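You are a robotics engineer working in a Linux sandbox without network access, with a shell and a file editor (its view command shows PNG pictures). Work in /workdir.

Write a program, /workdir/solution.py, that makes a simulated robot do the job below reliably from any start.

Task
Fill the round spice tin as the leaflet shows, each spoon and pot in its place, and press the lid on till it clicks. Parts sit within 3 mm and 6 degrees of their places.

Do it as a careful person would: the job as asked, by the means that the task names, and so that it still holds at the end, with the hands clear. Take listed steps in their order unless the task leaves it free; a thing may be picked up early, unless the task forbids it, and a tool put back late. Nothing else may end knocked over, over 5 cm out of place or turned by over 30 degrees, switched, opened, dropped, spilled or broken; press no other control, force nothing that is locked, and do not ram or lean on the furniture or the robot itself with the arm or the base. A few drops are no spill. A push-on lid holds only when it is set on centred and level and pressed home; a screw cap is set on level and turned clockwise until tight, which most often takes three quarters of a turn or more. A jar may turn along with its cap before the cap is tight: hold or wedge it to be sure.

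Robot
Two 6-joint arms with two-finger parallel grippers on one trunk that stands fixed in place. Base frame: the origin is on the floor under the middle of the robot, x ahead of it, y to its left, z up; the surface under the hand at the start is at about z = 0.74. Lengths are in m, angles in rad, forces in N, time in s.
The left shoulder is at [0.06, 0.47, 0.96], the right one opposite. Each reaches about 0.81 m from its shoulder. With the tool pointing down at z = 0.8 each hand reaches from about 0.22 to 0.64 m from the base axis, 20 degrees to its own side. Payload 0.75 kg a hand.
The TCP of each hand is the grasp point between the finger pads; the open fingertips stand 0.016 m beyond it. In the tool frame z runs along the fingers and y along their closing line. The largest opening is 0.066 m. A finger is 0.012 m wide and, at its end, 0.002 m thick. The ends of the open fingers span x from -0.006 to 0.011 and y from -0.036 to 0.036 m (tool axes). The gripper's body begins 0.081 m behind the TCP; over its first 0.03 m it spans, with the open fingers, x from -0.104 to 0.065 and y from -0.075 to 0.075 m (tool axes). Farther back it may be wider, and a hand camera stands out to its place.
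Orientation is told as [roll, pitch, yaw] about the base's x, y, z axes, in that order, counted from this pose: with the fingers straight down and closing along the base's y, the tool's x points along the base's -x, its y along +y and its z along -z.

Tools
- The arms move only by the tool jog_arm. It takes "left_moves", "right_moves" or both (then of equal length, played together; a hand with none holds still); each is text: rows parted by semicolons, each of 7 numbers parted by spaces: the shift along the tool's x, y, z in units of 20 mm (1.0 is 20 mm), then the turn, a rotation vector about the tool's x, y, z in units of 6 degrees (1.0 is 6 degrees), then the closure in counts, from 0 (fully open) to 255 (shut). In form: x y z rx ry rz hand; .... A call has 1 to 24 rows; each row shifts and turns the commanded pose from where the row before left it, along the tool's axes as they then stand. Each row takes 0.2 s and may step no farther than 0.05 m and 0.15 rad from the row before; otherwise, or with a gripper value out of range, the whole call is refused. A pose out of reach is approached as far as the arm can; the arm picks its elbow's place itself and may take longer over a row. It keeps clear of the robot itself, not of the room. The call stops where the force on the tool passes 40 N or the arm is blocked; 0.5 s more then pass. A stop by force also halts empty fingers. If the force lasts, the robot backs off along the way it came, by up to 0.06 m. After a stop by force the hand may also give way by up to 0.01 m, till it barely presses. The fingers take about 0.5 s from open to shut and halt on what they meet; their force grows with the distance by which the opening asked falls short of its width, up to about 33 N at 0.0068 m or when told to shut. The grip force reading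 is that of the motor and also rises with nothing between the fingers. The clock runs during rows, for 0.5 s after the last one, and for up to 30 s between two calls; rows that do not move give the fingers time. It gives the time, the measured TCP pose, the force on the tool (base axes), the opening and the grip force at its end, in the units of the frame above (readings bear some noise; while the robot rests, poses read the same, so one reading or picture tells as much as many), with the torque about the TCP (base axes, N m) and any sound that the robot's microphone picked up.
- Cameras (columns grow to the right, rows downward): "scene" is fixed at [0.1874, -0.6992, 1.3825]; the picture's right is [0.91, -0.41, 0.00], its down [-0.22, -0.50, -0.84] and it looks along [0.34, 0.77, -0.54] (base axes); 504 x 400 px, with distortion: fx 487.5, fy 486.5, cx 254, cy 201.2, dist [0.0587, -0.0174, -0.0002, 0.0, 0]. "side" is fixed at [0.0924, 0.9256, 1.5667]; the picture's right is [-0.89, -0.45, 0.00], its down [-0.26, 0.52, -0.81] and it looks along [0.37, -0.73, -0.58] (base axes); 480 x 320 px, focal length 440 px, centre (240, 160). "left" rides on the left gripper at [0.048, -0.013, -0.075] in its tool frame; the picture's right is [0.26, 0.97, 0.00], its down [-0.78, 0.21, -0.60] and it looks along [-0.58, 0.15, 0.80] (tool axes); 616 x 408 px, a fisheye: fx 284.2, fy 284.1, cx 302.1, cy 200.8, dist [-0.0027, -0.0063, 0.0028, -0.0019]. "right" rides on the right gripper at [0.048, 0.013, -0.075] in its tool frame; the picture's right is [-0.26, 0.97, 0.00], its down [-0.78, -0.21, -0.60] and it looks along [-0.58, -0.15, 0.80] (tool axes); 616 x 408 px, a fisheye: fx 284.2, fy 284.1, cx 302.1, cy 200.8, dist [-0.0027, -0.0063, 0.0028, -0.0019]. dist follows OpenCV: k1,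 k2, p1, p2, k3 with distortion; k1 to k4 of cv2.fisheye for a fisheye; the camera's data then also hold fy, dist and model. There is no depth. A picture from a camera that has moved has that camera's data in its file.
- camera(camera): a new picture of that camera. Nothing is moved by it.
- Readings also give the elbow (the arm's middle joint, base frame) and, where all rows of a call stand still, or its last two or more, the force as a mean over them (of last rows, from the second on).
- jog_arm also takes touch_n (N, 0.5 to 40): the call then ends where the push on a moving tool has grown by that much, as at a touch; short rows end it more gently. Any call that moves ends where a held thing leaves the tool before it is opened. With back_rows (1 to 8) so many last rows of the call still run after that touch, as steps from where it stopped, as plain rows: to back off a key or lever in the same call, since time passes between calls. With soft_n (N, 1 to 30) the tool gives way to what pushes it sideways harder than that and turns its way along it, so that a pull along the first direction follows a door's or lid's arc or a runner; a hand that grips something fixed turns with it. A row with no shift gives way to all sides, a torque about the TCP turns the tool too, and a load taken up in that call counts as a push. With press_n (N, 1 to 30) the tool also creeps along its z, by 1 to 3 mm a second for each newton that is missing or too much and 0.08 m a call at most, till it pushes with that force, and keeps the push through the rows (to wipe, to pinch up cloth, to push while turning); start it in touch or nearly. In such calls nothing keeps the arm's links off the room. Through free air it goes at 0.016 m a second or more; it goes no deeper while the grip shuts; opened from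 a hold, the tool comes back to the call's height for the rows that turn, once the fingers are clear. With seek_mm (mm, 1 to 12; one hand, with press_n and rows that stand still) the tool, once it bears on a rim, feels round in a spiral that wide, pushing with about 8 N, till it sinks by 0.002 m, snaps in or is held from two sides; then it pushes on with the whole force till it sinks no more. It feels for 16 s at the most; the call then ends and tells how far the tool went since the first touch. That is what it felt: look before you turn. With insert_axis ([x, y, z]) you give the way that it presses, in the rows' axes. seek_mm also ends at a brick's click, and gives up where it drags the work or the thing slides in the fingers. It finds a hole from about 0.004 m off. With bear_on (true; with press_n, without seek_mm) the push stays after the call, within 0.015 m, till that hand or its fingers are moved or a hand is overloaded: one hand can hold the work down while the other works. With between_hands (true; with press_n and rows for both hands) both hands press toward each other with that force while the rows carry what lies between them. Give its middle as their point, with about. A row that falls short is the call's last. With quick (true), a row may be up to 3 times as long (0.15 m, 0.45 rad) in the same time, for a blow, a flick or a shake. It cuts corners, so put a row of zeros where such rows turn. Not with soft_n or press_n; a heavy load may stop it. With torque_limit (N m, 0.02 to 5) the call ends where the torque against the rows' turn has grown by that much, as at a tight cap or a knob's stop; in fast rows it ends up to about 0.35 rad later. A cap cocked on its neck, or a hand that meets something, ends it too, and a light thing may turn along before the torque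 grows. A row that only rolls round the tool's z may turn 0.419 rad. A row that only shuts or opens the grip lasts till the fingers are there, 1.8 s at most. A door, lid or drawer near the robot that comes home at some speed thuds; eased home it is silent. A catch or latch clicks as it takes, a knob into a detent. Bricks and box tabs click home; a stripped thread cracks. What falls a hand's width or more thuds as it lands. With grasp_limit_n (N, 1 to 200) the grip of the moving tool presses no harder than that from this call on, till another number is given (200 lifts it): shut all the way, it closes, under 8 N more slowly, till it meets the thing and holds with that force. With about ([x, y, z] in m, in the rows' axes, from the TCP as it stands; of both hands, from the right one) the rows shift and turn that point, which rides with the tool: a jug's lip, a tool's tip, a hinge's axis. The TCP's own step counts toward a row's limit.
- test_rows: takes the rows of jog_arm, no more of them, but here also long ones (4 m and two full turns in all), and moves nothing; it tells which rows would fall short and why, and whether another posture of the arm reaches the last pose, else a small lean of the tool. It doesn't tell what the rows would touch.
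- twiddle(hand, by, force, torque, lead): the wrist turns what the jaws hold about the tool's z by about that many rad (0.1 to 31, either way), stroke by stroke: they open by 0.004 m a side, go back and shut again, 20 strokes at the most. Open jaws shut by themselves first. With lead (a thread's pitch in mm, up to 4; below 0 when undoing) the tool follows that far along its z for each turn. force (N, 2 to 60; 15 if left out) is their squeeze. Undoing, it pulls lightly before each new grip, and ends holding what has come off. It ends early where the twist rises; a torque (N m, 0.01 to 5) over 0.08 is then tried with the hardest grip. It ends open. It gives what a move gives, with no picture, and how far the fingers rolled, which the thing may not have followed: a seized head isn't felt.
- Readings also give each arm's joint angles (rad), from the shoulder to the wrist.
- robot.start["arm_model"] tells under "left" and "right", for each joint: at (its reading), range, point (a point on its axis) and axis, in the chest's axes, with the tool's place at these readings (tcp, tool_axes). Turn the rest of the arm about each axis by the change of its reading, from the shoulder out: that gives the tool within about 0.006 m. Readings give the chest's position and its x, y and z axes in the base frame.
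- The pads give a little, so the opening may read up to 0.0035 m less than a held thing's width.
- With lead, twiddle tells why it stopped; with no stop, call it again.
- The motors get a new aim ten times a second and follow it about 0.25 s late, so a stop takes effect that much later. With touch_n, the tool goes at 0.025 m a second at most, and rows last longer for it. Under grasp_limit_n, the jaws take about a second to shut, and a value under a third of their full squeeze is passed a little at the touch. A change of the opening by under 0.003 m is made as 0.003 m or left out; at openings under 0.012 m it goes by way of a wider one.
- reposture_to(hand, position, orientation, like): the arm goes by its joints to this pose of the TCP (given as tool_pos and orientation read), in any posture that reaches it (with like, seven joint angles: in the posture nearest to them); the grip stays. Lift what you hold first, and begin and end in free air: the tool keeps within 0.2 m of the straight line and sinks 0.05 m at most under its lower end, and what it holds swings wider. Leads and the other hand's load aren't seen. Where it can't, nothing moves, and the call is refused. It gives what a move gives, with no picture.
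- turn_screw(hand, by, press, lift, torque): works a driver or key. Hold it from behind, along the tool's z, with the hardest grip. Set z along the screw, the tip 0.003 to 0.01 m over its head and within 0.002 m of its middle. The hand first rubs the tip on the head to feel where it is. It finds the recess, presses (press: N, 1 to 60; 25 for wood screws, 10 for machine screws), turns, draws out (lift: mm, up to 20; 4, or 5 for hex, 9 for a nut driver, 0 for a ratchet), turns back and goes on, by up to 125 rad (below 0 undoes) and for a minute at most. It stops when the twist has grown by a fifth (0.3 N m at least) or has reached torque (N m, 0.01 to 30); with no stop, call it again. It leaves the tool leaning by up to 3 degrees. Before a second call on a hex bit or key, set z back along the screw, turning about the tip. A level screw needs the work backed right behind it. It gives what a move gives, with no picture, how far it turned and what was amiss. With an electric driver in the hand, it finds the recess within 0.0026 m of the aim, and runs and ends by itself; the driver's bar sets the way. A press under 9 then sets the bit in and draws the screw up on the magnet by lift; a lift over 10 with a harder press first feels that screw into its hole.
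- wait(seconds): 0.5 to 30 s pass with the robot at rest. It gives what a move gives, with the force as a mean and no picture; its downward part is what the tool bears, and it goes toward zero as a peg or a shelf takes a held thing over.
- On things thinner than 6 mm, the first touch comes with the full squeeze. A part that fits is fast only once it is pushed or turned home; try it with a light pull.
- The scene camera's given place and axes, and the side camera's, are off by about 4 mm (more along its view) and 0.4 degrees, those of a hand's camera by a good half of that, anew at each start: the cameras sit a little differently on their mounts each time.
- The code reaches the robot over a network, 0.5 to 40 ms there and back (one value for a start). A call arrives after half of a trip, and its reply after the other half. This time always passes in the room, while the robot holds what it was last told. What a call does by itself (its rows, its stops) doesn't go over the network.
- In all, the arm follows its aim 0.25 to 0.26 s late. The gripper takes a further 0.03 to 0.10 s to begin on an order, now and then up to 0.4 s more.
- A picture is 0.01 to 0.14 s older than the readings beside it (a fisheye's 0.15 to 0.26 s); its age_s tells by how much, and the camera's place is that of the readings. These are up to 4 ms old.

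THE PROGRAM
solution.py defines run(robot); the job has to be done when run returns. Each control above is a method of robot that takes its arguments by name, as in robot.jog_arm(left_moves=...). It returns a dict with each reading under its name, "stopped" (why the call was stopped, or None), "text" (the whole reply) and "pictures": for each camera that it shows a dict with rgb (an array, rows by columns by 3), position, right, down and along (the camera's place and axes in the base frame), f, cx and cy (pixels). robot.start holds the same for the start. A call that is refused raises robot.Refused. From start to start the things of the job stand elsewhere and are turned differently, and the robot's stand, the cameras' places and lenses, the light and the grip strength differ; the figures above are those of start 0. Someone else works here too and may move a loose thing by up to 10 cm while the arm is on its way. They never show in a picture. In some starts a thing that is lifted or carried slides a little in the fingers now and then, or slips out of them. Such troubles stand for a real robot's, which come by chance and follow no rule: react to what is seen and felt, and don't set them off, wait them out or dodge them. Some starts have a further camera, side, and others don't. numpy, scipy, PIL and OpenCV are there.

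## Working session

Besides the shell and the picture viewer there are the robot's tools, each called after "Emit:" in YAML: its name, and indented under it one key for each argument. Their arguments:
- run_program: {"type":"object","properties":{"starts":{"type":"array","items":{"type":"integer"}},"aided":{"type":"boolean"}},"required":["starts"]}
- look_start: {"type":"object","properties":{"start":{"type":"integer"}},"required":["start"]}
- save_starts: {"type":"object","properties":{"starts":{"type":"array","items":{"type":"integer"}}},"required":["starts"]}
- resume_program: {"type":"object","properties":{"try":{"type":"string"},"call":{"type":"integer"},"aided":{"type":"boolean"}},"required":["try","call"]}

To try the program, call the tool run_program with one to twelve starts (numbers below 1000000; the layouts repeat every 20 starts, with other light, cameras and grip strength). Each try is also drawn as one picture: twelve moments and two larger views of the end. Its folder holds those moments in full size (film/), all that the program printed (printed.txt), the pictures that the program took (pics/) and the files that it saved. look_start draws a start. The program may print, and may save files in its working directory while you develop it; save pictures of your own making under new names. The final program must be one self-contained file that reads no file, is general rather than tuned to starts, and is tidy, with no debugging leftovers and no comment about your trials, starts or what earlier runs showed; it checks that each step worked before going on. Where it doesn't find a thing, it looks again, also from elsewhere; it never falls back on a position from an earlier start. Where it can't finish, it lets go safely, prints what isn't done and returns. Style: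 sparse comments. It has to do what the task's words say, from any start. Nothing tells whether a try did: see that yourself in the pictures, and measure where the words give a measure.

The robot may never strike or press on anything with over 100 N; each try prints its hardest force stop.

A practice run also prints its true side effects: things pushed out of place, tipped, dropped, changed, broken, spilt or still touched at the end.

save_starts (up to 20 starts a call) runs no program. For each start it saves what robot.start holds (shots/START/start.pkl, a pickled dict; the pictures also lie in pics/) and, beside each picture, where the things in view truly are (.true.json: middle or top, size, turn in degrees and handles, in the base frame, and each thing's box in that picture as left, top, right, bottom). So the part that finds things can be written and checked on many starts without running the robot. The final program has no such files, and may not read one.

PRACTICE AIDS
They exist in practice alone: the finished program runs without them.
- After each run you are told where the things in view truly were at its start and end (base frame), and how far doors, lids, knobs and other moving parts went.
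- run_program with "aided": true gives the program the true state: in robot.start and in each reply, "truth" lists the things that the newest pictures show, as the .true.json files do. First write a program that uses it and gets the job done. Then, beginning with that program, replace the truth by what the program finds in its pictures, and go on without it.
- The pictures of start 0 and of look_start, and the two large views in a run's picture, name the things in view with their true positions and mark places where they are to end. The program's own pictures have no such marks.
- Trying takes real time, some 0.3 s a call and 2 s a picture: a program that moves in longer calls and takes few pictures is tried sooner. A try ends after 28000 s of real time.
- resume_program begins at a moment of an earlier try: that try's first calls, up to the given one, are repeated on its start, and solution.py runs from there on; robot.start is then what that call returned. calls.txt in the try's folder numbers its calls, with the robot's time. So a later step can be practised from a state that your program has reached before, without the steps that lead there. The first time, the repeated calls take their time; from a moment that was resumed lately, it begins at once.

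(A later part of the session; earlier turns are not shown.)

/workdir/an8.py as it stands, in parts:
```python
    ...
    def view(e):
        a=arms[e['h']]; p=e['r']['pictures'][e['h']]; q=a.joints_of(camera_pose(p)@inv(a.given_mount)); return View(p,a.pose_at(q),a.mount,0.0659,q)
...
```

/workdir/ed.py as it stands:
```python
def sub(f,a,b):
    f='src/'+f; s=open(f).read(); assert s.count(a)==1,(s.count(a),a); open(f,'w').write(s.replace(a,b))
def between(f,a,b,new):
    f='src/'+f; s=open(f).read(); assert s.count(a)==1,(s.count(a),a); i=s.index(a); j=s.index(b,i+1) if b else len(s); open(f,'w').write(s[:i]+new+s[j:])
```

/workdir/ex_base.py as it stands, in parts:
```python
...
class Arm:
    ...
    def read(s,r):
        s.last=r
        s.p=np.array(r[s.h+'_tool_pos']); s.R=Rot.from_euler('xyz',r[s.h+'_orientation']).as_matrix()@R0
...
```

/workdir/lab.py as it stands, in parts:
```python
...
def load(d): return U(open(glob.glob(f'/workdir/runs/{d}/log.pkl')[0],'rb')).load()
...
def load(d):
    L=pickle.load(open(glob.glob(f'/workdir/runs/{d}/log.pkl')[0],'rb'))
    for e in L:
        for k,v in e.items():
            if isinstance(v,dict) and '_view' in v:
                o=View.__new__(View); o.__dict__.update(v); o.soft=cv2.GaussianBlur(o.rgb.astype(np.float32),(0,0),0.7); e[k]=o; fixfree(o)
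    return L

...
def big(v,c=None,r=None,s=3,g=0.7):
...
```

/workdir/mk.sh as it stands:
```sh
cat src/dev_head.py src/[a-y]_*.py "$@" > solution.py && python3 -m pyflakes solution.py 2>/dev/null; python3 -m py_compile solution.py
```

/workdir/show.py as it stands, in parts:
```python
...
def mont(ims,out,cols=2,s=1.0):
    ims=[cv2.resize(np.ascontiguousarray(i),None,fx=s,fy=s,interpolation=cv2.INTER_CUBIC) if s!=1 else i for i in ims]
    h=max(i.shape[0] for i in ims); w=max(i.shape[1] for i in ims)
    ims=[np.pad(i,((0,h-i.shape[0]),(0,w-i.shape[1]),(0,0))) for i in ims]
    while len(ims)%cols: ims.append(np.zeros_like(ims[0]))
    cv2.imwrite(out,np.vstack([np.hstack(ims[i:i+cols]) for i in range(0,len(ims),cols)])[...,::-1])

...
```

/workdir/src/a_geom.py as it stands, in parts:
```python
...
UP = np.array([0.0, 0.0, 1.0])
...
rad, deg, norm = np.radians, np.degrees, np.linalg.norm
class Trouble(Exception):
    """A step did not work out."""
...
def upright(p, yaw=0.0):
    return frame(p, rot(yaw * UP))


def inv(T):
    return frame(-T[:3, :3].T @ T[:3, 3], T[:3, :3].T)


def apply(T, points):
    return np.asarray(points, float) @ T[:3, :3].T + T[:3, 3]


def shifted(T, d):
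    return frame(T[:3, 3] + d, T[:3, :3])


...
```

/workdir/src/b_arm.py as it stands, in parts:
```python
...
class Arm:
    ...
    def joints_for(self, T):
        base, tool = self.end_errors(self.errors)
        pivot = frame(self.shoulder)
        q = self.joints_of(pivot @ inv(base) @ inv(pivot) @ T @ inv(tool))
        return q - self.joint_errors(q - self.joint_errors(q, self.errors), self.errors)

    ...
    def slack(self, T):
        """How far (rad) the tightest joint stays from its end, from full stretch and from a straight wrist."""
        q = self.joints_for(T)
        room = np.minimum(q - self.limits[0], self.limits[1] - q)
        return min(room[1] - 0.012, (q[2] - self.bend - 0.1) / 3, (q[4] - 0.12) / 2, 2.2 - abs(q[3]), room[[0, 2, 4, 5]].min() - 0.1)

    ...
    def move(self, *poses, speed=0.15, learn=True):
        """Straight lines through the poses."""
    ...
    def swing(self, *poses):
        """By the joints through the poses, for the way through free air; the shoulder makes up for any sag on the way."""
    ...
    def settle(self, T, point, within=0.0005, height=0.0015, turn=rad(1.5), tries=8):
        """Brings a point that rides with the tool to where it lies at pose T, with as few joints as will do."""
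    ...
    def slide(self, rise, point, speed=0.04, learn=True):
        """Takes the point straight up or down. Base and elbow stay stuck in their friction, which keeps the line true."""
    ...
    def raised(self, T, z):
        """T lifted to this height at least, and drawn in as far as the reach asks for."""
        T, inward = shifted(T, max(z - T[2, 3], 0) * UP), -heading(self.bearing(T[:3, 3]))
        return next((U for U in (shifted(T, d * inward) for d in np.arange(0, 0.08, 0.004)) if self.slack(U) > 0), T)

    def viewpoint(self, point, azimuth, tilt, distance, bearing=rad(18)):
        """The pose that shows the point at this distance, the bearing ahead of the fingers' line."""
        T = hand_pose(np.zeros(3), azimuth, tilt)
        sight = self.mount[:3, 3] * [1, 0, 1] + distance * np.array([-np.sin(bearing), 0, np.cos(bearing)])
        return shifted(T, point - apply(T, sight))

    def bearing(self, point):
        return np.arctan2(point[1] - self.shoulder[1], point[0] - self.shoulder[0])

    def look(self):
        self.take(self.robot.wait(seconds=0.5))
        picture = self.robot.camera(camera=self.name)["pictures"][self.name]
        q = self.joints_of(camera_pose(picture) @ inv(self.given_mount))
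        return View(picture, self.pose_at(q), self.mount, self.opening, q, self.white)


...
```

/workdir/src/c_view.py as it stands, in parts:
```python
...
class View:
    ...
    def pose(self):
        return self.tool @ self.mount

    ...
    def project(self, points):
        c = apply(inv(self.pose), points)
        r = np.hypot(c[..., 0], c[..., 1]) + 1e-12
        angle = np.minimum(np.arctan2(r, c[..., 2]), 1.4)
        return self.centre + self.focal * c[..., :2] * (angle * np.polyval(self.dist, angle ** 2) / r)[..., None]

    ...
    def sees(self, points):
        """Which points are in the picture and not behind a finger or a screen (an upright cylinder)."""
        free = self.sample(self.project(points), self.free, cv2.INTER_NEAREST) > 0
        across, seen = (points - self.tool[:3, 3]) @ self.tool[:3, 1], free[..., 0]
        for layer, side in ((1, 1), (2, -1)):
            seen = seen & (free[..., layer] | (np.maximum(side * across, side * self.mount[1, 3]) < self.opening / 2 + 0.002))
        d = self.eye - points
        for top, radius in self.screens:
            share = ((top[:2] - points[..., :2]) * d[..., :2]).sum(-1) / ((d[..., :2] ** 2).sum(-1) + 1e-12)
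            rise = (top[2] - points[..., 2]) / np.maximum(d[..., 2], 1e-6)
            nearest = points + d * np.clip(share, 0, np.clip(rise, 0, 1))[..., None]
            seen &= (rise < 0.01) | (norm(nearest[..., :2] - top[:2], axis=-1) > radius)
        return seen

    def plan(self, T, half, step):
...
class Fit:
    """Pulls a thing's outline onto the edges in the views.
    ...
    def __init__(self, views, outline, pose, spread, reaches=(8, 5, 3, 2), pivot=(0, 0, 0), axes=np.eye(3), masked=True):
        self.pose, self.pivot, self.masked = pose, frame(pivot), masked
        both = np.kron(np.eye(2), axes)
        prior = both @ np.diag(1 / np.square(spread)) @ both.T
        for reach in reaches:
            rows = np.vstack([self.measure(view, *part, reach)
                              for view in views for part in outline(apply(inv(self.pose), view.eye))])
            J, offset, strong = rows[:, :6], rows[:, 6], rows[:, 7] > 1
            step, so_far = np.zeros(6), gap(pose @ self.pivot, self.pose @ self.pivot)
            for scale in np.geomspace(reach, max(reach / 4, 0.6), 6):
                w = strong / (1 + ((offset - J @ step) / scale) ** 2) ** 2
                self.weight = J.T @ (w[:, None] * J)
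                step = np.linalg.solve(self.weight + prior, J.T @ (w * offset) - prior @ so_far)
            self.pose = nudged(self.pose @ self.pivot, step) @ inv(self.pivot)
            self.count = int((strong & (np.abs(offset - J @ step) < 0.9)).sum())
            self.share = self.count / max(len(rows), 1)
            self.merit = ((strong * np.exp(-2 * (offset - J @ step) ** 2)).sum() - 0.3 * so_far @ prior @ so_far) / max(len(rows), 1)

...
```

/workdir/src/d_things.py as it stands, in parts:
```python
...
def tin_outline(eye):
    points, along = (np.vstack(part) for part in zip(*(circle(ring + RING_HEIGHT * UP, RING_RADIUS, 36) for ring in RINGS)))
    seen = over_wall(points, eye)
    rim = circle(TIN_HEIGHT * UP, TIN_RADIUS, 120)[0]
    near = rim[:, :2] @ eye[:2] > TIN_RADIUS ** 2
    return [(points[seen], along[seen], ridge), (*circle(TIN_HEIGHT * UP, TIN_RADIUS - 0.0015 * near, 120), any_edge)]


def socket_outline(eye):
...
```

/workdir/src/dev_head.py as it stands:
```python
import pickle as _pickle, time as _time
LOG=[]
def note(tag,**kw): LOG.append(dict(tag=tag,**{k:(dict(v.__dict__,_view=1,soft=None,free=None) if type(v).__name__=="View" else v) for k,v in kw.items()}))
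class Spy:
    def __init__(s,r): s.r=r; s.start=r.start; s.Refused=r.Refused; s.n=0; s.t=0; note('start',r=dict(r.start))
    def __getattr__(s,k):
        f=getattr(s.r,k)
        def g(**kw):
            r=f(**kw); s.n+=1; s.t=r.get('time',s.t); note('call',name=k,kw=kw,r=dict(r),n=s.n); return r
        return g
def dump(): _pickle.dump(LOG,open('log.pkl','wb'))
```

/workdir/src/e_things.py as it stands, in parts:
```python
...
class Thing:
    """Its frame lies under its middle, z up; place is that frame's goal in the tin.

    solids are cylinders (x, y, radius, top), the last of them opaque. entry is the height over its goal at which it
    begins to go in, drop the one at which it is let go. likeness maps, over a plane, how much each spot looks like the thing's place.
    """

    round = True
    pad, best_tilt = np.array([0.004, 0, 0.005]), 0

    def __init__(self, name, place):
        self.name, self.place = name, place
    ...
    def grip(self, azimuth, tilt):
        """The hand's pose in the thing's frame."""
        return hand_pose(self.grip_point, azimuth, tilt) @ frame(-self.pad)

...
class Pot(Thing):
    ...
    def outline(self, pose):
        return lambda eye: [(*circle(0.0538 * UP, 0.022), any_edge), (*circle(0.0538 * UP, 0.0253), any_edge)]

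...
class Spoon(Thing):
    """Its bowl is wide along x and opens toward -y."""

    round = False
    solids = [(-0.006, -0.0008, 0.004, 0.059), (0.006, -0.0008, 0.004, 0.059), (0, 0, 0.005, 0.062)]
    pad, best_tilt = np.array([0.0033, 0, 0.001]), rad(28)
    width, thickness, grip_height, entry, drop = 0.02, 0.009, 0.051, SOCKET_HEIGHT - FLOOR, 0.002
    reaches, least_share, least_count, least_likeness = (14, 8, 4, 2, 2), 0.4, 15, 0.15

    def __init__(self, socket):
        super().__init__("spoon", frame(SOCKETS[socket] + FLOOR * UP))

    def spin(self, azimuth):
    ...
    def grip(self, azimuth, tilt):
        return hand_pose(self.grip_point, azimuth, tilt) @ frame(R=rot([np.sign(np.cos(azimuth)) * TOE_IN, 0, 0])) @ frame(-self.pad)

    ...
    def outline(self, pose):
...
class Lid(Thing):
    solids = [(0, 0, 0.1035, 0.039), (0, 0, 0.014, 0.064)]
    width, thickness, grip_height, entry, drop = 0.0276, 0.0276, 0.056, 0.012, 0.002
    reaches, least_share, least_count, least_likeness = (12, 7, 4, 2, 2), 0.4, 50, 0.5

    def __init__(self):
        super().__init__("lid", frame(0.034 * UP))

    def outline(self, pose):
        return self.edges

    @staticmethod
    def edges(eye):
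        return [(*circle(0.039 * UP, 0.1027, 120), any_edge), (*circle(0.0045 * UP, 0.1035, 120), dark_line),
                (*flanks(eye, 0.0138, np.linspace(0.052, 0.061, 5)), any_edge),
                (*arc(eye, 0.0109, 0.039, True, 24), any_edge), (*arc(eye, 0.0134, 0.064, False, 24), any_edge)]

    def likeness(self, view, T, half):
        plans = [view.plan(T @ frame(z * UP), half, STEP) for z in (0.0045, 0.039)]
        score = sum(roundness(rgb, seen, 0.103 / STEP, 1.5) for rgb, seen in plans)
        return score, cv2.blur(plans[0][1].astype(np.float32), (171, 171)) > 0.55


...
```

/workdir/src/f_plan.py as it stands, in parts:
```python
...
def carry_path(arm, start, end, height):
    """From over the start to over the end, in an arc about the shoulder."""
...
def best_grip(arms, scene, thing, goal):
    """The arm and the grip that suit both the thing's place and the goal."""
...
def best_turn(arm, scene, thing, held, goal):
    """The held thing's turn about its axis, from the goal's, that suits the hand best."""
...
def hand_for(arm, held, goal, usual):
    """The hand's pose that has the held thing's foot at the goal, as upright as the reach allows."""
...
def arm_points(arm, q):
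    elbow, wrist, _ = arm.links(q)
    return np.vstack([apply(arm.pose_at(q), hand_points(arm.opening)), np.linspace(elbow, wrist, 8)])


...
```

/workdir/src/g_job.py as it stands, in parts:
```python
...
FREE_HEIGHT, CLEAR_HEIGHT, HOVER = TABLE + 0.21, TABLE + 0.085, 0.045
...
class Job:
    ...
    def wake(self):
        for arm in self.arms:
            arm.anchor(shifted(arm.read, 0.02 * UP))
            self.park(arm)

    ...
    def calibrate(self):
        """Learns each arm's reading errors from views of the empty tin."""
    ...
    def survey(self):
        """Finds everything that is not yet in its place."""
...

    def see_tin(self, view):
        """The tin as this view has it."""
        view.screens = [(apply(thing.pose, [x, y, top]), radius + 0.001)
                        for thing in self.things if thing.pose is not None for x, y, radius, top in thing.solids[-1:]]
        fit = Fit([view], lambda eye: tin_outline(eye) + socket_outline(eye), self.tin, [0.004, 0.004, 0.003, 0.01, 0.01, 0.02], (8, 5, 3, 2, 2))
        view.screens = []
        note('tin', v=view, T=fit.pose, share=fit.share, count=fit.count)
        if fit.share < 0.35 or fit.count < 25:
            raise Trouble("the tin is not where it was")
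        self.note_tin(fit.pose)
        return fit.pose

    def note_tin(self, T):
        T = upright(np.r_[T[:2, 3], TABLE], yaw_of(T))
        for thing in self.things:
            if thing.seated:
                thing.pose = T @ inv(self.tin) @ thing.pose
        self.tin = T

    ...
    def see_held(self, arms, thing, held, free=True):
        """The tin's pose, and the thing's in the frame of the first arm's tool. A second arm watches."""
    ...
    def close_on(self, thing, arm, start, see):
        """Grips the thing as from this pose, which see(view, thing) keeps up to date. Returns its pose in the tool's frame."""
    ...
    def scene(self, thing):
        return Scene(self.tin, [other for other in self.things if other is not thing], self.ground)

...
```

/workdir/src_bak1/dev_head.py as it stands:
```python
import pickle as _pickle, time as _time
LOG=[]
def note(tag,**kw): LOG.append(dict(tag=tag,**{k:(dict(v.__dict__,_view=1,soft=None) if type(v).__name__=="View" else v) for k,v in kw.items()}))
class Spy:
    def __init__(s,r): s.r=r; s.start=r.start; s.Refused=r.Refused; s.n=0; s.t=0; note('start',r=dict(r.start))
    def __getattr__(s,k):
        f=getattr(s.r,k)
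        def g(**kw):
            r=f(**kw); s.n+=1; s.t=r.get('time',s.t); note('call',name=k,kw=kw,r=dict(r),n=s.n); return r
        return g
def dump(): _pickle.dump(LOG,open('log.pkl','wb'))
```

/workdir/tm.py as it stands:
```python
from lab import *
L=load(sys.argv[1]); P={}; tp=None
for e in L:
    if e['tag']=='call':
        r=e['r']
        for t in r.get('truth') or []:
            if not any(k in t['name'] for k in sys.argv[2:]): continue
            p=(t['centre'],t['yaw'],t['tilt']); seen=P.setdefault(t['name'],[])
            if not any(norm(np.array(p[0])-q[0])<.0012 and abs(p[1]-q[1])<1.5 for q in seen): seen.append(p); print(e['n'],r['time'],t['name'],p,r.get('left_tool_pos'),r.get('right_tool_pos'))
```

```bash
cd /workdir && python3 lv.py 017_start0 t 230 700 | cut -c1-150; python3 lv.py 017_start3 t 258 400
```

```text
236 # 161 tin 0.72/116 [ 423.8 -114.9  740.6] yaw -88 lean 0.3 | err [5.8 1.1 0.6] yaw -88 tilt 0
237 # 161 fit spoon 0.63/33 n1 [ 387.3 -184.2  743.8] yaw -86 lean 0.9 d [-0.2  0.1  0.2] | err [ 5.5  1.3 -0.2] yaw -86 tilt 0
238 # 161 SITS spoon [-0.1  0.5  0.2] [-1.   0.2  1.8]
239 # 161 PLAN spoon left merit -3.9 tilt 33 az -35 -> -91
245 # 166 fit spoon 0.67/37 n8 [654.5 124.2 747.9] yaw -86 lean 0.3 d [ 0.2  0.1 -0.1] | err [ 4.6  3.4 -0.1] yaw -86 tilt 0
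252 # 172 fit spoon 0.65/39 n8 [653.5 124.5 748.5] yaw -85 lean 0.2 d [-1.   0.3  0.6] | err [3.6 3.6 0.5] yaw -86 tilt 0
258 # 177 gripped 0.0038
259 # 177 MSG turn 0 merit -2.1 az -91
264 # 181 tin 0.81/212 [ 424.1 -114.4  740.5] yaw -88 lean 0.2 | err [6.  1.7 0.5] yaw -88 tilt 0
265 # 181 fit spoon 0.73/30 n10 [349.2 -88.1 828.8] yaw -88 lean 4.3 d [-2.   2.5  2. ] | err [ 5.4 -0.5  2.7] yaw -88 tilt 7
273 # 188 tin 0.69/151 [ 423.9 -114.7  741. ] yaw -88 lean 0.2 | err [5.9 1.3 1. ] yaw -88 tilt 0
274 # 188 tin 0.73/203 [ 426.2 -114.3  738.8] yaw -88 lean 0.2 | err [ 8.3  1.7 -1.2] yaw -88 tilt 0
275 # 188 fit spoon 0.61/52 n10 [ 345.  -120.2  784.7] yaw -87 lean 3.6 d [-0.   0.2  0.3] | err [5.6 0.7 3.6] yaw -87 tilt 9
286 # 198 tin 0.58/99 [ 423.3 -114.5  741. ] yaw -88 lean 0.1 | err [6.3 1.6 1. ] yaw -88 tilt 0
287 # 198 tin 0.62/179 [ 426.3 -114.2  738.7] yaw -88 lean 0.3 | err [ 9.3  1.9 -1.3] yaw -88 tilt 0
288 # 198 fit spoon 0.57/24 n5 [ 344.3 -115.4  751.2] yaw -88 lean 0.3 d [-0.1  1.  -0. ] | err [5.5 1.5 3.2] yaw -88 tilt 5
289 # 198 down [-1.9 -0.6  7.1] lean 0.3
296 # 204 tin 0.68/138 [ 423.6 -114.4  741.1] yaw -88 lean 0.1 | err [6.6 1.7 1.1] yaw -88 tilt 0
297 # 204 fit spoon 0.53/28 n1 [ 345.3 -117.2  743.8] yaw -91 lean 3.2 d [-0.1  0.3 -0.3] | err [ 6.5  1.5 -0.3] yaw -89 tilt 6
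298 # 204 SITS spoon [ 0.1  1.6 -0.3] [-3.1  0.3 -3.4]
299 # 204 PLAN square right merit -3.8 tilt 17 az 94 -> 94
305 # 209 tin 0.69/163 [ 423.1 -114.9  740.5] yaw -88 lean 0.2 | err [6.2 1.  0.5] yaw -88 tilt 0
306 # 209 fit spoon 0.48/25 n1 [ 344.8 -117.8  744. ] yaw -94 lean 4.0 d [-0.   0.4  0.3] | err [ 5.8  1.4 -0.1] yaw -89 tilt 6
307 # 209 SITS spoon [-0.1  2.3  0.2] [-4.2 -0.4 -6.6]
312 # 213 tin 0.61/110 [ 423.4 -115.1  740.8] yaw -88 lean 0.1 | err [6.4 0.9 0.8] yaw -88 tilt 0
313 # 213 fit spoon 0.78/43 n1 [ 345.3 -117.9  745.1] yaw -89 lean 4.7 d [0.2 0.5 1.5] | err [5.4 1.7 1. ] yaw -89 tilt 7
314 # 213 SITS spoon [0.3 2.6 1.4] [-4.8  0.2 -1.4]
320 # 218 gripped 0.0054
327 # 224 tin 0.61/136 [ 419.5 -115.1  740.4] yaw -87 lean 0.2 | err [6.4 1.9 0.4] yaw -88 tilt 0
328 # 224 fit spoon 0.75/39 n1 [ 341.4 -118.6  743.7] yaw -86 lean 0.1 d [ 0.2 -0.   0.3] | err [ 5.4  2.4 -0.3] yaw -87 tilt 0
329 # 224 SITS spoon [0.2 0.  0.3] [-0.1  0.   1.1]
330 # 224 PLAN salt pot right merit -0.5 tilt 32 az 60 -> 153
335 # 228 fit salt pot 0.59/57 n1 [408.8 119.2 739.3] yaw -0 lean 0.2 d [ 0.8 -0.8 -0.7] | err [ 5.9  2.2 -0.7] yaw 82 tilt 0
340 # 232 fit salt pot 0.53/51 n1 [408.6 118.5 740.4] yaw 1 lean 0.7 d [-0.2 -0.7  1.1] | err [5.6 1.8 0.4] yaw 82 tilt 0
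346 # 237 gripped 0.0489
347 # 237 MSG turn 180 merit -0.2 az 152
353 # 242 tin 0.75/93 [ 418.8 -114.   739.3] yaw -87 lean 0.4 | err [ 5.9  2.9 -0.7] yaw -88 tilt 0
354 # 242 fit salt pot 0.57/55 n15 [ 435.9 -127.4  817.7] yaw 92 lean 1.0 d [-1.5 -0.5  0.3] | err [ 6.1  1.  -0.3] yaw 173 tilt 1
359 # 246 tin 0.70/84 [ 419.5 -114.3  740.2] yaw -87 lean 0.2 | err [6.5 2.7 0.2] yaw -88 tilt 0
360 # 246 fit salt pot 0.52/50 n15 [ 414.3 -113.   772.9] yaw 93 lean 1.0 d [0.8 0.6 0.1] | err [ 7.1  1.6 -0.1] yaw 174 tilt 1
366 # 251 tin 0.65/97 [ 419.4 -114.9  740.7] yaw -88 lean 0.4 | err [6.4 2.  0.7] yaw -88 tilt 0
367 # 251 fit salt pot 0.58/56 n15 [ 419.4 -115.4  746. ] yaw 92 lean 1.4 d [-0.2  0.5 -0.2] | err [ 7.1  1.  -1.1] yaw 173 tilt 1
368 # 251 down [-0.7  0.1  2.1] lean 1.4
373 # 255 tin 0.67/109 [ 419.1 -114.3  740. ] yaw -87 lean 0.3 | err [ 6.2  2.6 -0. ] yaw -88 tilt 0
374 # 255 fit salt pot 0.68/65 n1 [ 419.4 -114.2  742.8] yaw 92 lean 0.1 d [ 0.2  0.1 -0.1] | err [ 6.4  1.8 -1.2] yaw 174 tilt 0
375 # 255 SITS salt pot [ 0.2  0.2 -0.1] [  0.1  -0.5 179.5]
376 # 255 PLAN cardamom pot right merit -0.7 tilt 20 az 170 -> 33
380 # 258 fit cardamom pot 0.73/70 n1 [300.   44.4 740.5] yaw 0 lean 0.2 d [-3.6  1.2  0.5] | err [6.1 1.4 0.5] yaw 87 tilt 0
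386 # 263 fit cardamom pot 0.65/62 n1 [300.2  44.2 740.3] yaw 1 lean 0.5 d [ 0.2 -0.2 -0.1] | err [6.3 1.4 0.3] yaw 87 tilt 0
392 # 268 gripped 0.0486
393 # 268 MSG turn 310 merit -0.1 az 32
399 # 273 tin 0.73/85 [ 419.3 -114.5  738.6] yaw -88 lean 0.3 | err [ 6.2  2.4 -1.4] yaw -88 tilt 0
400 # 273 fit cardamom pot 0.73/70 n15 [ 421.  -110.7  823.5] yaw -137 lean 0.8 d [-0.2 -0.6 -0.4] | err [ 5.8  1.1 -0.5] yaw -51 tilt 0
405 # 277 tin 0.70/58 [ 418.5 -115.   741.7] yaw -87 lean 0.3 | err [5.5 1.9 1.7] yaw -88 tilt 0
406 # 277 fit cardamom pot 0.76/73 n15 [476.6 -78.5 774.3] yaw -137 lean 0.7 d [ 0.2  0.2 -0.1] | err [5.3 1.4 0.3] yaw -51 tilt 0
422 # 292 tin 0.64/49 [ 418.7 -114.9  740.6] yaw -88 lean 0.1 | err [5.7 2.1 0.6] yaw -88 tilt 0
423 # 292 fit cardamom pot 0.84/81 n15 [472.5 -80.6 747.8] yaw -139 lean 1.1 d [-0.2 -0.1  0.1] | err [ 5.   1.4 -0.2] yaw -52 tilt 1
424 # 292 down [ 0.6 -0.2  3.9] lean 1.1
430 # 297 tin 0.66/61 [ 418.9 -114.6  739.6] yaw -88 lean 0.1 | err [ 5.9  2.4 -0.4] yaw -88 tilt 0
431 # 297 fit cardamom pot 0.80/77 n1 [473.3 -80.  744.3] yaw -139 lean 0.5 d [-0.2  0.   1.6] | err [5.3 1.7 0.3] yaw -53 tilt 0
432 # 297 SITS cardamom pot [-0.2 -0.2  1.6] [  0.6   0.2 -51.4]
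433 # 297 PLAN turmeric pot right merit -1.9 tilt 36 az 120 -> -58
438 # 301 fit turmeric pot 0.90/86 n1 [310.2 124.3 740.5] yaw 0 lean 0.3 d [ 1.8 -2.9  0.5] | err [6.2 1.2 0.5] yaw 108 tilt 0
443 # 305 fit turmeric pot 0.83/80 n1 [310.4 124.2 740.3] yaw 0 lean 0.4 d [ 0.2 -0.  -0.2] | err [6.3 1.1 0.3] yaw 108 tilt 0
449 # 310 gripped 0.0486
450 # 310 MSG turn 110 merit -1.8 az 143
455 # 314 tin 0.67/76 [ 418.7 -114.8  740. ] yaw -88 lean 0.4 | err [5.6 2.2 0. ] yaw -88 tilt 0
456 # 314 fit turmeric pot 0.78/75 n15 [ 476.9 -145.1  819. ] yaw 22 lean 1.5 d [-0.3 -0.1 -0.1] | err [ 6.4  1.3 -0.1] yaw 130 tilt 1
461 # 318 tin 0.67/71 [ 419.3 -114.8  740.3] yaw -88 lean 0.5 | err [6.1 2.1 0.3] yaw -88 tilt 0
462 # 318 fit turmeric pot 0.67/64 n15 [ 472.6 -145.5  770.2] yaw 22 lean 1.3 d [ 1.4 -0.3 -0.3] | err [ 7.   1.7 -0.8] yaw 130 tilt 0
472 # 327 tin 0.64/35 [ 418.1 -115.8  741.7] yaw -88 lean 0.5 | err [6.9 1.1 1.7] yaw -89 tilt 0
473 # 327 fit turmeric pot 0.83/80 n15 [ 473.4 -146.6  745.1] yaw 21 lean 3.3 d [-1.3  0.5  0.4] | err [6.3 2.1 0. ] yaw 129 tilt 3
474 # 327 down [-1.9 -0.7 -0.4] lean 3.3
479 # 331 tin 0.62/98 [ 417.3 -115.5  740.7] yaw -89 lean 0.4 | err [6.2 1.3 0.7] yaw -89 tilt 0
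480 # 331 fit turmeric pot 0.77/74 n1 [ 473.6 -146.4  743.7] yaw 21 lean 0.5 d [-0.3  0.2  0.1] | err [ 6.6  2.3 -0.3] yaw 128 tilt 0
481 # 331 SITS turmeric pot [-0.2  0.1  0.1] [ -0.1  -0.7 109.6]
482 # 331 PLAN chilli pot right merit -3.8 tilt 36 az 40 -> -119
487 # 335 fit chilli pot 0.75/72 n1 [507.3  49.3 740.6] yaw -0 lean 0.4 d [-0.3 -1.1  0.6] | err [5.3 2.1 0.6] yaw 90 tilt 0
492 # 339 fit chilli pot 0.70/67 n1 [506.9  49.  741.1] yaw -0 lean 0.2 d [-0.4 -0.4  0.5] | err [4.9 1.9 1.1] yaw 90 tilt 0
498 # 344 gripped 0.0489
499 # 344 MSG turn 0 merit -3.4 az -47
505 # 349 tin 0.93/38 [ 417.2 -116.   740. ] yaw -89 lean 0.0 | err [ 6.2  1.  -0. ] yaw -89 tilt 0
506 # 349 fit chilli pot 0.59/57 n15 [ 370.6 -125.   812.8] yaw -89 lean 0.8 d [ 1.6  1.  -3.3] | err [ 6.7  1.7 -2.2] yaw -1 tilt 1
511 # 353 tin 0.74/26 [ 416.8 -115.   740.9] yaw -88 lean 0.2 | err [5.9 2.  0.9] yaw -89 tilt 0
512 # 353 fit chilli pot 0.78/75 n15 [ 420.8 -184.   778. ] yaw -89 lean 1.2 d [-1.3 -0.7  1. ] | err [ 5.9  1.6 -1. ] yaw -1 tilt 1
524 # 364 tin 0.53/24 [ 417.4 -114.9  741. ] yaw -88 lean 0.3 | err [6.5 2.2 1. ] yaw -88 tilt 0
258 # 177 tin 0.57/66 [ 404.  -117.9  739.8] yaw -79 lean 0.1 | err [-5.   3.2 -0.2] yaw -79 tilt 0
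259 # 177 fit spoon 0.69/36 n1 [ 378.7 -192.   742.9] yaw -77 lean 1.5 d [ 0.3 -0.2  0.1] | err [-5.4  2.2 -1.1] yaw -79 tilt 0
260 # 177 SITS spoon [ 0.3 -0.9  0. ] [ 1.5 -0.2  1.7]
261 # 177 PLAN spoon left merit -4.5 tilt 33 az -39 -> -83
268 # 183 fit spoon 0.48/30 n8 [656.2 130.1 747.1] yaw 104 lean 1.3 d [ 1.8  1.2 -0.9] | err [-8.1  3.5 -0.9] yaw -82 tilt 6
275 # 189 fit spoon 0.47/29 n8 [656.6 129.9 746.4] yaw 94 lean 1.6 d [ 0.4 -0.2 -0.8] | err [-7.3  3.  -1.6] yaw -82 tilt 6
279 # 192 gripped 0.0048
280 # 192 MSG turn 150 merit -4.1 az -106
285 # 196 tin 0.78/217 [ 403.9 -118.2  740.5] yaw -79 lean 0.1 | err [-5.1  2.8  0.5] yaw -79 tilt 0
286 # 196 fit spoon 0.11/5 n10 [338.4 -69.7 822.4] yaw 70 lean 6.4 d [ 0.8  3.1 -0.1] | err [-9.1  3.9 -0.7] yaw -101 tilt 10
```

```bash
cd /workdir && python3 - <<'E'
from ed import *
between('c_view.py',"        for top, radius in self.screens:","        return seen\n","""        for foot, radius, height in self.screens:
            share = ((foot[:2] - points[..., :2]) * d[..., :2]).sum(-1) / ((d[..., :2] ** 2).sum(-1) + 1e-12)
            low, high = ((foot[2] + z - points[..., 2]) / np.maximum(d[..., 2], 1e-6) for z in (0, height))
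            nearest = points + d * np.clip(share, low.clip(0, 1), high.clip(0, 1))[..., None]
            seen &= (high < 0.03) | (norm(nearest[..., :2] - foot[:2], axis=-1) > radius)
""")
sub('e_things.py',"    solids = [(0, 0, 0.1035, 0.039), (0, 0, 0.014, 0.064)]","    solids = [(0, 0, 0.1035, 0.039), (0, 0, 0.014, 0.064)]")
sub('e_things.py',"[(-0.006, -0.0008, 0.004, 0.059), (0.006, -0.0008, 0.004, 0.059), (0, 0, 0.005, 0.062)]","[(0, 0, 0.005, 0.062), (-0.006, -0.0008, 0.004, 0.059), (0.006, -0.0008, 0.004, 0.059)]")
sub('e_things.py',"the last of them opaque","the first of them opaque")
between('g_job.py',"    def see_tin(self, view):","    def note_tin",'''    def filled_outline(self, eye):
        """The edges of the tin and of the pots in it."""
        edges = tin_outline(eye) + socket_outline(eye)
        for pot in self.things:
            if pot.seated and isinstance(pot, Pot):
                T = inv(self.tin) @ pot.pose
                edges += [(apply(T, points[::2]), along[::2] @ T[:3, :3].T, response) for points, along, response in pot.outline(T)(eye)]
        return edges

    def see_tin(self, view):
        """The tin as this view has it."""
        view.screens = [(thing.pose[:3, 3], thing.solids[0][2] + 0.001, thing.solids[0][3]) for thing in self.things if thing.pose is not None]
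        fit = Fit([view], self.filled_outline, self.tin, [0.003, 0.003, 0.002, 0.01, 0.01, 0.02], (8, 5, 3, 2, 2))
        view.screens = []
        note('tin', v=view, T=fit.pose, share=fit.share, count=fit.count)
        if fit.seen < 30:
            return self.tin
        if fit.share < 0.35:
            raise Trouble("the tin is not where it was")
        self.note_tin(fit.pose)
        return fit.pose

''')
sub('c_view.py',"            self.share = self.count / max(len(rows), 1)","            self.seen, self.share = len(rows), self.count / max(len(rows), 1)")
E
cat > ex7.py <<'E'
def run(robot):
    robot=Spy(robot); j=Job(robot)
    try:
        j.wake(); j.calibrate(); j.survey()
        thing=j.lid
        plan = best_grip(j.arms, j.scene(thing), thing, j.tin @ thing.place); arm=plan.arm
        held=j.close_on(thing, arm, plan.start, j.see_standing)
        place=thing.place
        place = place @ upright(np.zeros(3), best_turn(arm, j.scene(thing), thing, held, j.tin @ place))
        usual = j.tin @ place @ inv(held)
        def aim(height): return hand_for(arm, held, shifted(tin @ place, height * UP), usual)
        def height(): return (arm.pose @ held)[2, 3] - (tin @ place)[2, 3]
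        arm.slide(0.025, held[:3, 3], 0.06)
        over = arm.raised(usual, CLEAR_HEIGHT + thing.grip_height)
        arm.swing(*carry_path(arm, arm.pose, over, over[2, 3]))
        tin, held = j.see_held([arm], thing, held)
        arm.move(aim(0.035), speed=0.08)
        tin, held = j.see_held([arm], thing, held)
        other=j.left if arm is j.right else j.right
        pt=j.tin[:3,3]+0.04*UP
        for tilt,dist in ((45,.3),(60,.3)):
            T=other.viewpoint(pt, other.bearing(pt), rad(tilt), dist, rad(8)); print(other.slack(T), cdist(arm_points(other,other.joints_for(T)),arm_points(arm,arm.q)).min())
            if other.slack(T)>0: other.swing(T); note('w',v=other.look(),T=j.tin,lid=arm.pose@held)
        arm.settle(aim(0.03), held[:3, 3], within=0.001, height=0.004)
        arm.slide(0.016-height(), held[:3,3])
        arm.settle(aim(0.016), held[:3, 3], within=0.0006, height=0.003, turn=rad(1), tries=6)
        note('w',v=other.look(),T=j.tin,lid=arm.pose@held)
        for k in range(3):
            arm.slide(-0.005, held[:3,3], 0.02, learn=False); print(round(height()*1e3,1), arm.reply[arm.name+'_force'])
            note('w',v=other.look(),T=j.tin,lid=arm.pose@held)
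        arm.grip(0.05,rows=4); arm.slide(0.035, thing.pad, 0.06)
        note('w',v=other.look(),T=j.tin,lid=arm.pose@held); note('w',v=arm.look(),T=j.tin)
    except Trouble as e: print(e)
    finally: dump()
E
sh mk.sh ex7.py
```

```text
(no output)
```

Emit:
run_program:
  starts: [0]
  aided: true

```text
start 0: the program ran to its end; ended at 176 s after 107 calls; force stops 0; side effects: none; picture: runs/018_start0/film.png
truly, at the start (base frame, m): spice tin middle [0.422, -0.116, 0.762], turned -85.0 degrees; salt pot middle [0.403, 0.117, 0.767], turned 82.0 degrees; chilli pot middle [0.502, 0.047, 0.767], turned 90.0 degrees; turmeric pot middle [0.304, 0.123, 0.767], turned 108.0 degrees; cardamom pot middle [0.294, 0.043, 0.767], turned 87.0 degrees; cumin pot middle [0.556, 0.143, 0.767], turned 91.0 degrees; pepper pot middle [0.403, 0.04, 0.767], turned 110.0 degrees; coriander pot middle [0.486, 0.147, 0.767], turned 85.0 degrees; spice spoon middle [0.65, 0.121, 0.779], turned -86.0 degrees; spice spoon middle [0.655, 0.051, 0.779], turned -86.0 degrees; spice tin lid middle [0.668, -0.134, 0.772], turned 91.0 degrees; mister pump middle [0.409, 0.215, 0.817], turned -90.0 degrees; mister cap middle [0.33, 0.225, 0.765], turned 90.0 degrees; spray button middle [0.33, 0.288, 0.756], turned -90.0 degrees; mister bottle middle [0.39, 0.362, 0.81], turned -90.0 degrees; mister collar middle [0.41, 0.28, 0.76], turned 90.0 degrees
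truly, at the end (base frame, m): spice tin middle [0.422, -0.116, 0.762], turned -85.0 degrees; salt pot middle [0.403, 0.117, 0.767], turned 82.0 degrees; chilli pot middle [0.502, 0.047, 0.767], turned 90.0 degrees; turmeric pot middle [0.304, 0.123, 0.767], turned 108.0 degrees; cardamom pot middle [0.294, 0.043, 0.767], turned 87.0 degrees; cumin pot middle [0.556, 0.143, 0.767], turned 91.0 degrees; pepper pot middle [0.403, 0.04, 0.767], turned 110.0 degrees; coriander pot middle [0.486, 0.147, 0.767], turned 85.0 degrees; spice spoon middle [0.65, 0.121, 0.779], turned -86.0 degrees; spice spoon middle [0.655, 0.051, 0.779], turned -86.0 degrees; spice tin lid middle [0.662, -0.092, 0.772], turned 92.0 degrees; kulfi cone middle [0.568, -0.319, 0.764], turned -90.0 degrees; spoon rest middle [0.652, 0.086, 0.753], turned -86.0 degrees; mister pump middle [0.409, 0.215, 0.817], turned -90.0 degrees; mister bottle middle [0.39, 0.362, 0.81], turned -90.0 degrees; cone rest middle [0.567, -0.355, 0.746], turned -90.0 degrees
the lid is not where it was
```

```bash
cd /workdir && python3 tm.py 018_start0 'spice tin lid'; python3 - <<'E'
s=open('/workdir/ex7.py').read()
a=s.index("        plan = best_grip"); b=s.index("        place=thing.place")
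s=s[:a]+"""        for k in range(2):
            plan = best_grip(j.arms, j.scene(thing), thing, j.tin @ thing.place); arm=plan.arm
            try: held=j.close_on(thing, arm, plan.start, j.see_standing); break
            except Trouble: j.survey()
"""+s[b:]
open('/workdir/ex7.py','w').write(s)
E
sh mk.sh ex7.py
```

```text
1 0.8 spice tin lid ([0.668, -0.134, 0.772], 91.0, 0) [0.3165, 0.1591, 1.0951] [0.3202, -0.1525, 1.0639]
105 175.1 spice tin lid ([0.662, -0.092, 0.772], 92.0, 0) [0.3191, 0.3288, 1.0443] [0.6697, -0.1342, 0.8441]
```

Emit:
run_program:
  starts: [0]
  aided: true

```text
start 0: the program ran to its end; ended at 220 s after 147 calls; force stops 0; side effects: none; picture: runs/019_start0/film.png
truly, at the start (base frame, m): spice tin middle [0.422, -0.116, 0.762], turned -85.0 degrees; salt pot middle [0.403, 0.117, 0.767], turned 82.0 degrees; chilli pot middle [0.502, 0.047, 0.767], turned 90.0 degrees; turmeric pot middle [0.304, 0.123, 0.767], turned 108.0 degrees; cardamom pot middle [0.294, 0.043, 0.767], turned 87.0 degrees; cumin pot middle [0.556, 0.143, 0.767], turned 91.0 degrees; pepper pot middle [0.403, 0.04, 0.767], turned 110.0 degrees; coriander pot middle [0.486, 0.147, 0.767], turned 85.0 degrees; spice spoon middle [0.65, 0.121, 0.779], turned -86.0 degrees; spice spoon middle [0.655, 0.051, 0.779], turned -86.0 degrees; spice tin lid middle [0.668, -0.134, 0.772], turned 91.0 degrees; mister pump middle [0.409, 0.215, 0.817], turned -90.0 degrees; mister cap middle [0.33, 0.225, 0.765], turned 90.0 degrees; spray button middle [0.33, 0.288, 0.756], turned -90.0 degrees; mister bottle middle [0.39, 0.362, 0.81], turned -90.0 degrees; mister collar middle [0.41, 0.28, 0.76], turned 90.0 degrees
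truly, at the end (base frame, m): spice tin middle [0.422, -0.116, 0.762], turned -85.0 degrees; salt pot middle [0.403, 0.117, 0.767], turned 82.0 degrees; chilli pot middle [0.502, 0.047, 0.767], turned 90.0 degrees; turmeric pot middle [0.304, 0.123, 0.767], turned 108.0 degrees; cardamom pot middle [0.294, 0.043, 0.767], turned 87.0 degrees; cumin pot middle [0.556, 0.143, 0.767], turned 91.0 degrees; pepper pot middle [0.403, 0.04, 0.767], turned 110.0 degrees; coriander pot middle [0.486, 0.147, 0.767], turned 85.0 degrees; spice spoon middle [0.65, 0.121, 0.779], turned -86.0 degrees; spice spoon middle [0.655, 0.051, 0.779], turned -86.0 degrees; spice tin lid middle [0.422, -0.116, 0.807], turned 33.0 degrees; mister pump middle [0.409, 0.215, 0.817], turned -90.0 degrees; kulfi cone middle [0.426, -0.319, 0.764], turned -90.0 degrees; mister cap middle [0.33, 0.225, 0.765], turned 90.0 degrees; kulfi cone middle [0.568, -0.319, 0.764], turned -90.0 degrees; cone lid middle [0.317, -0.33, 0.75], turned 90.0 degrees
0.08359493822771613 0.016252473251547314
-0.971293092802386 0.0538491003482487
9.9 [-0.7, -1.1, 1.0]
6.4 [-1.3, -1.5, 0.7]
1.5 [-0.9, -0.5, 1.6]
```

```bash
cd /workdir && python3 lv.py 019_start0 c 180 400 | cut -c1-140 | tail -42; python3 tm.py 019_start0 'spice tin lid' | tail -5; cat > an42.py <<'E'
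from lab import *
L=load(sys.argv[1]); ims=[]
for i,e in enumerate(L):
    if e['tag']=='w':
        v=e['v']; c=v.project(e['T'][:3,3]+[0,0,.04]); im,d=big(v,c,(150,110),1.6,.75); cv2.putText(im,str(i),(5,20),0,.7,(255,255,0),2); ims.append(im)
mont([ims[k] for k in (0,1,2,4,5,6)],'v/a.png',3)
E
python3 an42.py 019_start0
```

```text
180 # 121 wait right 195.1 None [ 425.1 -119.4  875.3] [-6.4 -9.7 -1.5] 0.027 []
181 # 122 camera right 0 None 0.0 0 None []
182 # 122 tin 0.00/0 [ 427.7 -113.6  740. ] yaw -85 lean 0.0 | err [5.7 2.4 0. ] yaw -85 tilt 0
183 # 122 fit lid 0.52/69 n15 [ 426.7 -115.5  805.1] yaw -55 lean 0.8 d [-0.  -0.1  0. ] | err [ 6.   1.8 -0.9] yaw 33 tilt 1
184 # 123 jog_arm left 198.6 None [346.4  23.6 941.6] [ 1.4 -1.4  3.9] 0.0659 []
185 # 124 wait right 199.6 None [ 426.  -119.2  875.3] [-2.7 -4.9 -0.5] 0.027 []
186 # 125 camera right 0 None 0.0 0 None []
188 # 126 jog_arm right 200.5 None [ 426.2 -118.2  874.9] [-4.5 -5.8 -0.6] 0.027 []
189 # 127 jog_arm right 202.2 None [ 426.  -118.   859.5] [-1.5 -2.4  0. ] 0.027 []
190 # 128 jog_arm right 203.1 None [ 426.1 -118.1  858.3] [-4.6 -6.1  0. ] 0.027 []
191 # 129 jog_arm right 204.0 None [ 427.4 -117.7  858.9] [-1.5 -0.9  0.5] 0.027 []
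192 # 130 jog_arm right 204.9 None [ 427.3 -118.4  858.8] [-4.  -5.7 -1.8] 0.027 []
193 # 131 wait right 205.9 None [ 427.4 -118.4  858.8] [-3.4 -6.3 -1.7] 0.027 []
194 # 132 camera right 0 None 0.0 0 None []
196 # 133 jog_arm right 207.6 None [ 427.3 -118.4  854.7] [-0.7 -1.1  1. ] 0.027 []
197 # 134 wait right 208.6 None [ 427.3 -118.4  854.5] [-1.2 -1.3  0.7] 0.027 []
198 # 135 camera right 0 None 0.0 0 None []
200 # 136 jog_arm right 210.3 None [ 427.4 -118.   851.2] [-1.3 -1.5  0.7] 0.027 []
201 # 137 wait right 211.3 None [ 427.4 -118.1  851. ] [-1.6 -1.9  1.2] 0.027 []
202 # 138 camera right 0 None 0.0 0 None []
204 # 139 jog_arm right 213.1 None [ 427.5 -118.3  846.3] [-0.9 -0.5  1.6] 0.027 []
205 # 140 wait right 214.1 None [ 427.5 -118.3  846.2] [-0.3 -1.5  2.5] 0.027 []
206 # 141 camera right 0 None 0.0 0 None []
208 # 142 jog_arm right 215.6 None [ 427.9 -118.3  846.2] [-1.  -2.8  1. ] 0.05 []
209 # 143 jog_arm right 217.6 None [ 428.3 -116.9  883.3] [ 2.4  4.2 -2.5] 0.05 []
210 # 144 wait right 218.6 None [ 428.3 -116.9  883.6] [ 2.4  3.9 -2.9] 0.05 []
211 # 145 camera right 0 None 0.0 0 None []
213 # 146 wait right 219.6 None [ 428.4 -116.9  884. ] [ 2.4  2.8 -3.4] 0.05 []
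214 # 147 camera right 0 None 0.0 0 None []
129 204.0 spice tin lid ([0.423, -0.115, 0.821], 33.0, 1) [0.3456, 0.0242, 0.9396] [0.4274, -0.1177, 0.8589]
133 207.6 spice tin lid ([0.423, -0.116, 0.817], 33.0, 1) [0.3456, 0.0246, 0.9387] [0.4273, -0.1184, 0.8547]
136 210.3 spice tin lid ([0.423, -0.116, 0.814], 33.0, 1) [0.3456, 0.0247, 0.9383] [0.4274, -0.118, 0.8512]
139 213.1 spice tin lid ([0.423, -0.116, 0.809], 33.0, 1) [0.3456, 0.0248, 0.9382] [0.4275, -0.1183, 0.8463]
142 215.6 spice tin lid ([0.422, -0.116, 0.807], 33.0, 0) [0.3456, 0.0248, 0.9379] [0.4279, -0.1183, 0.8462]
```

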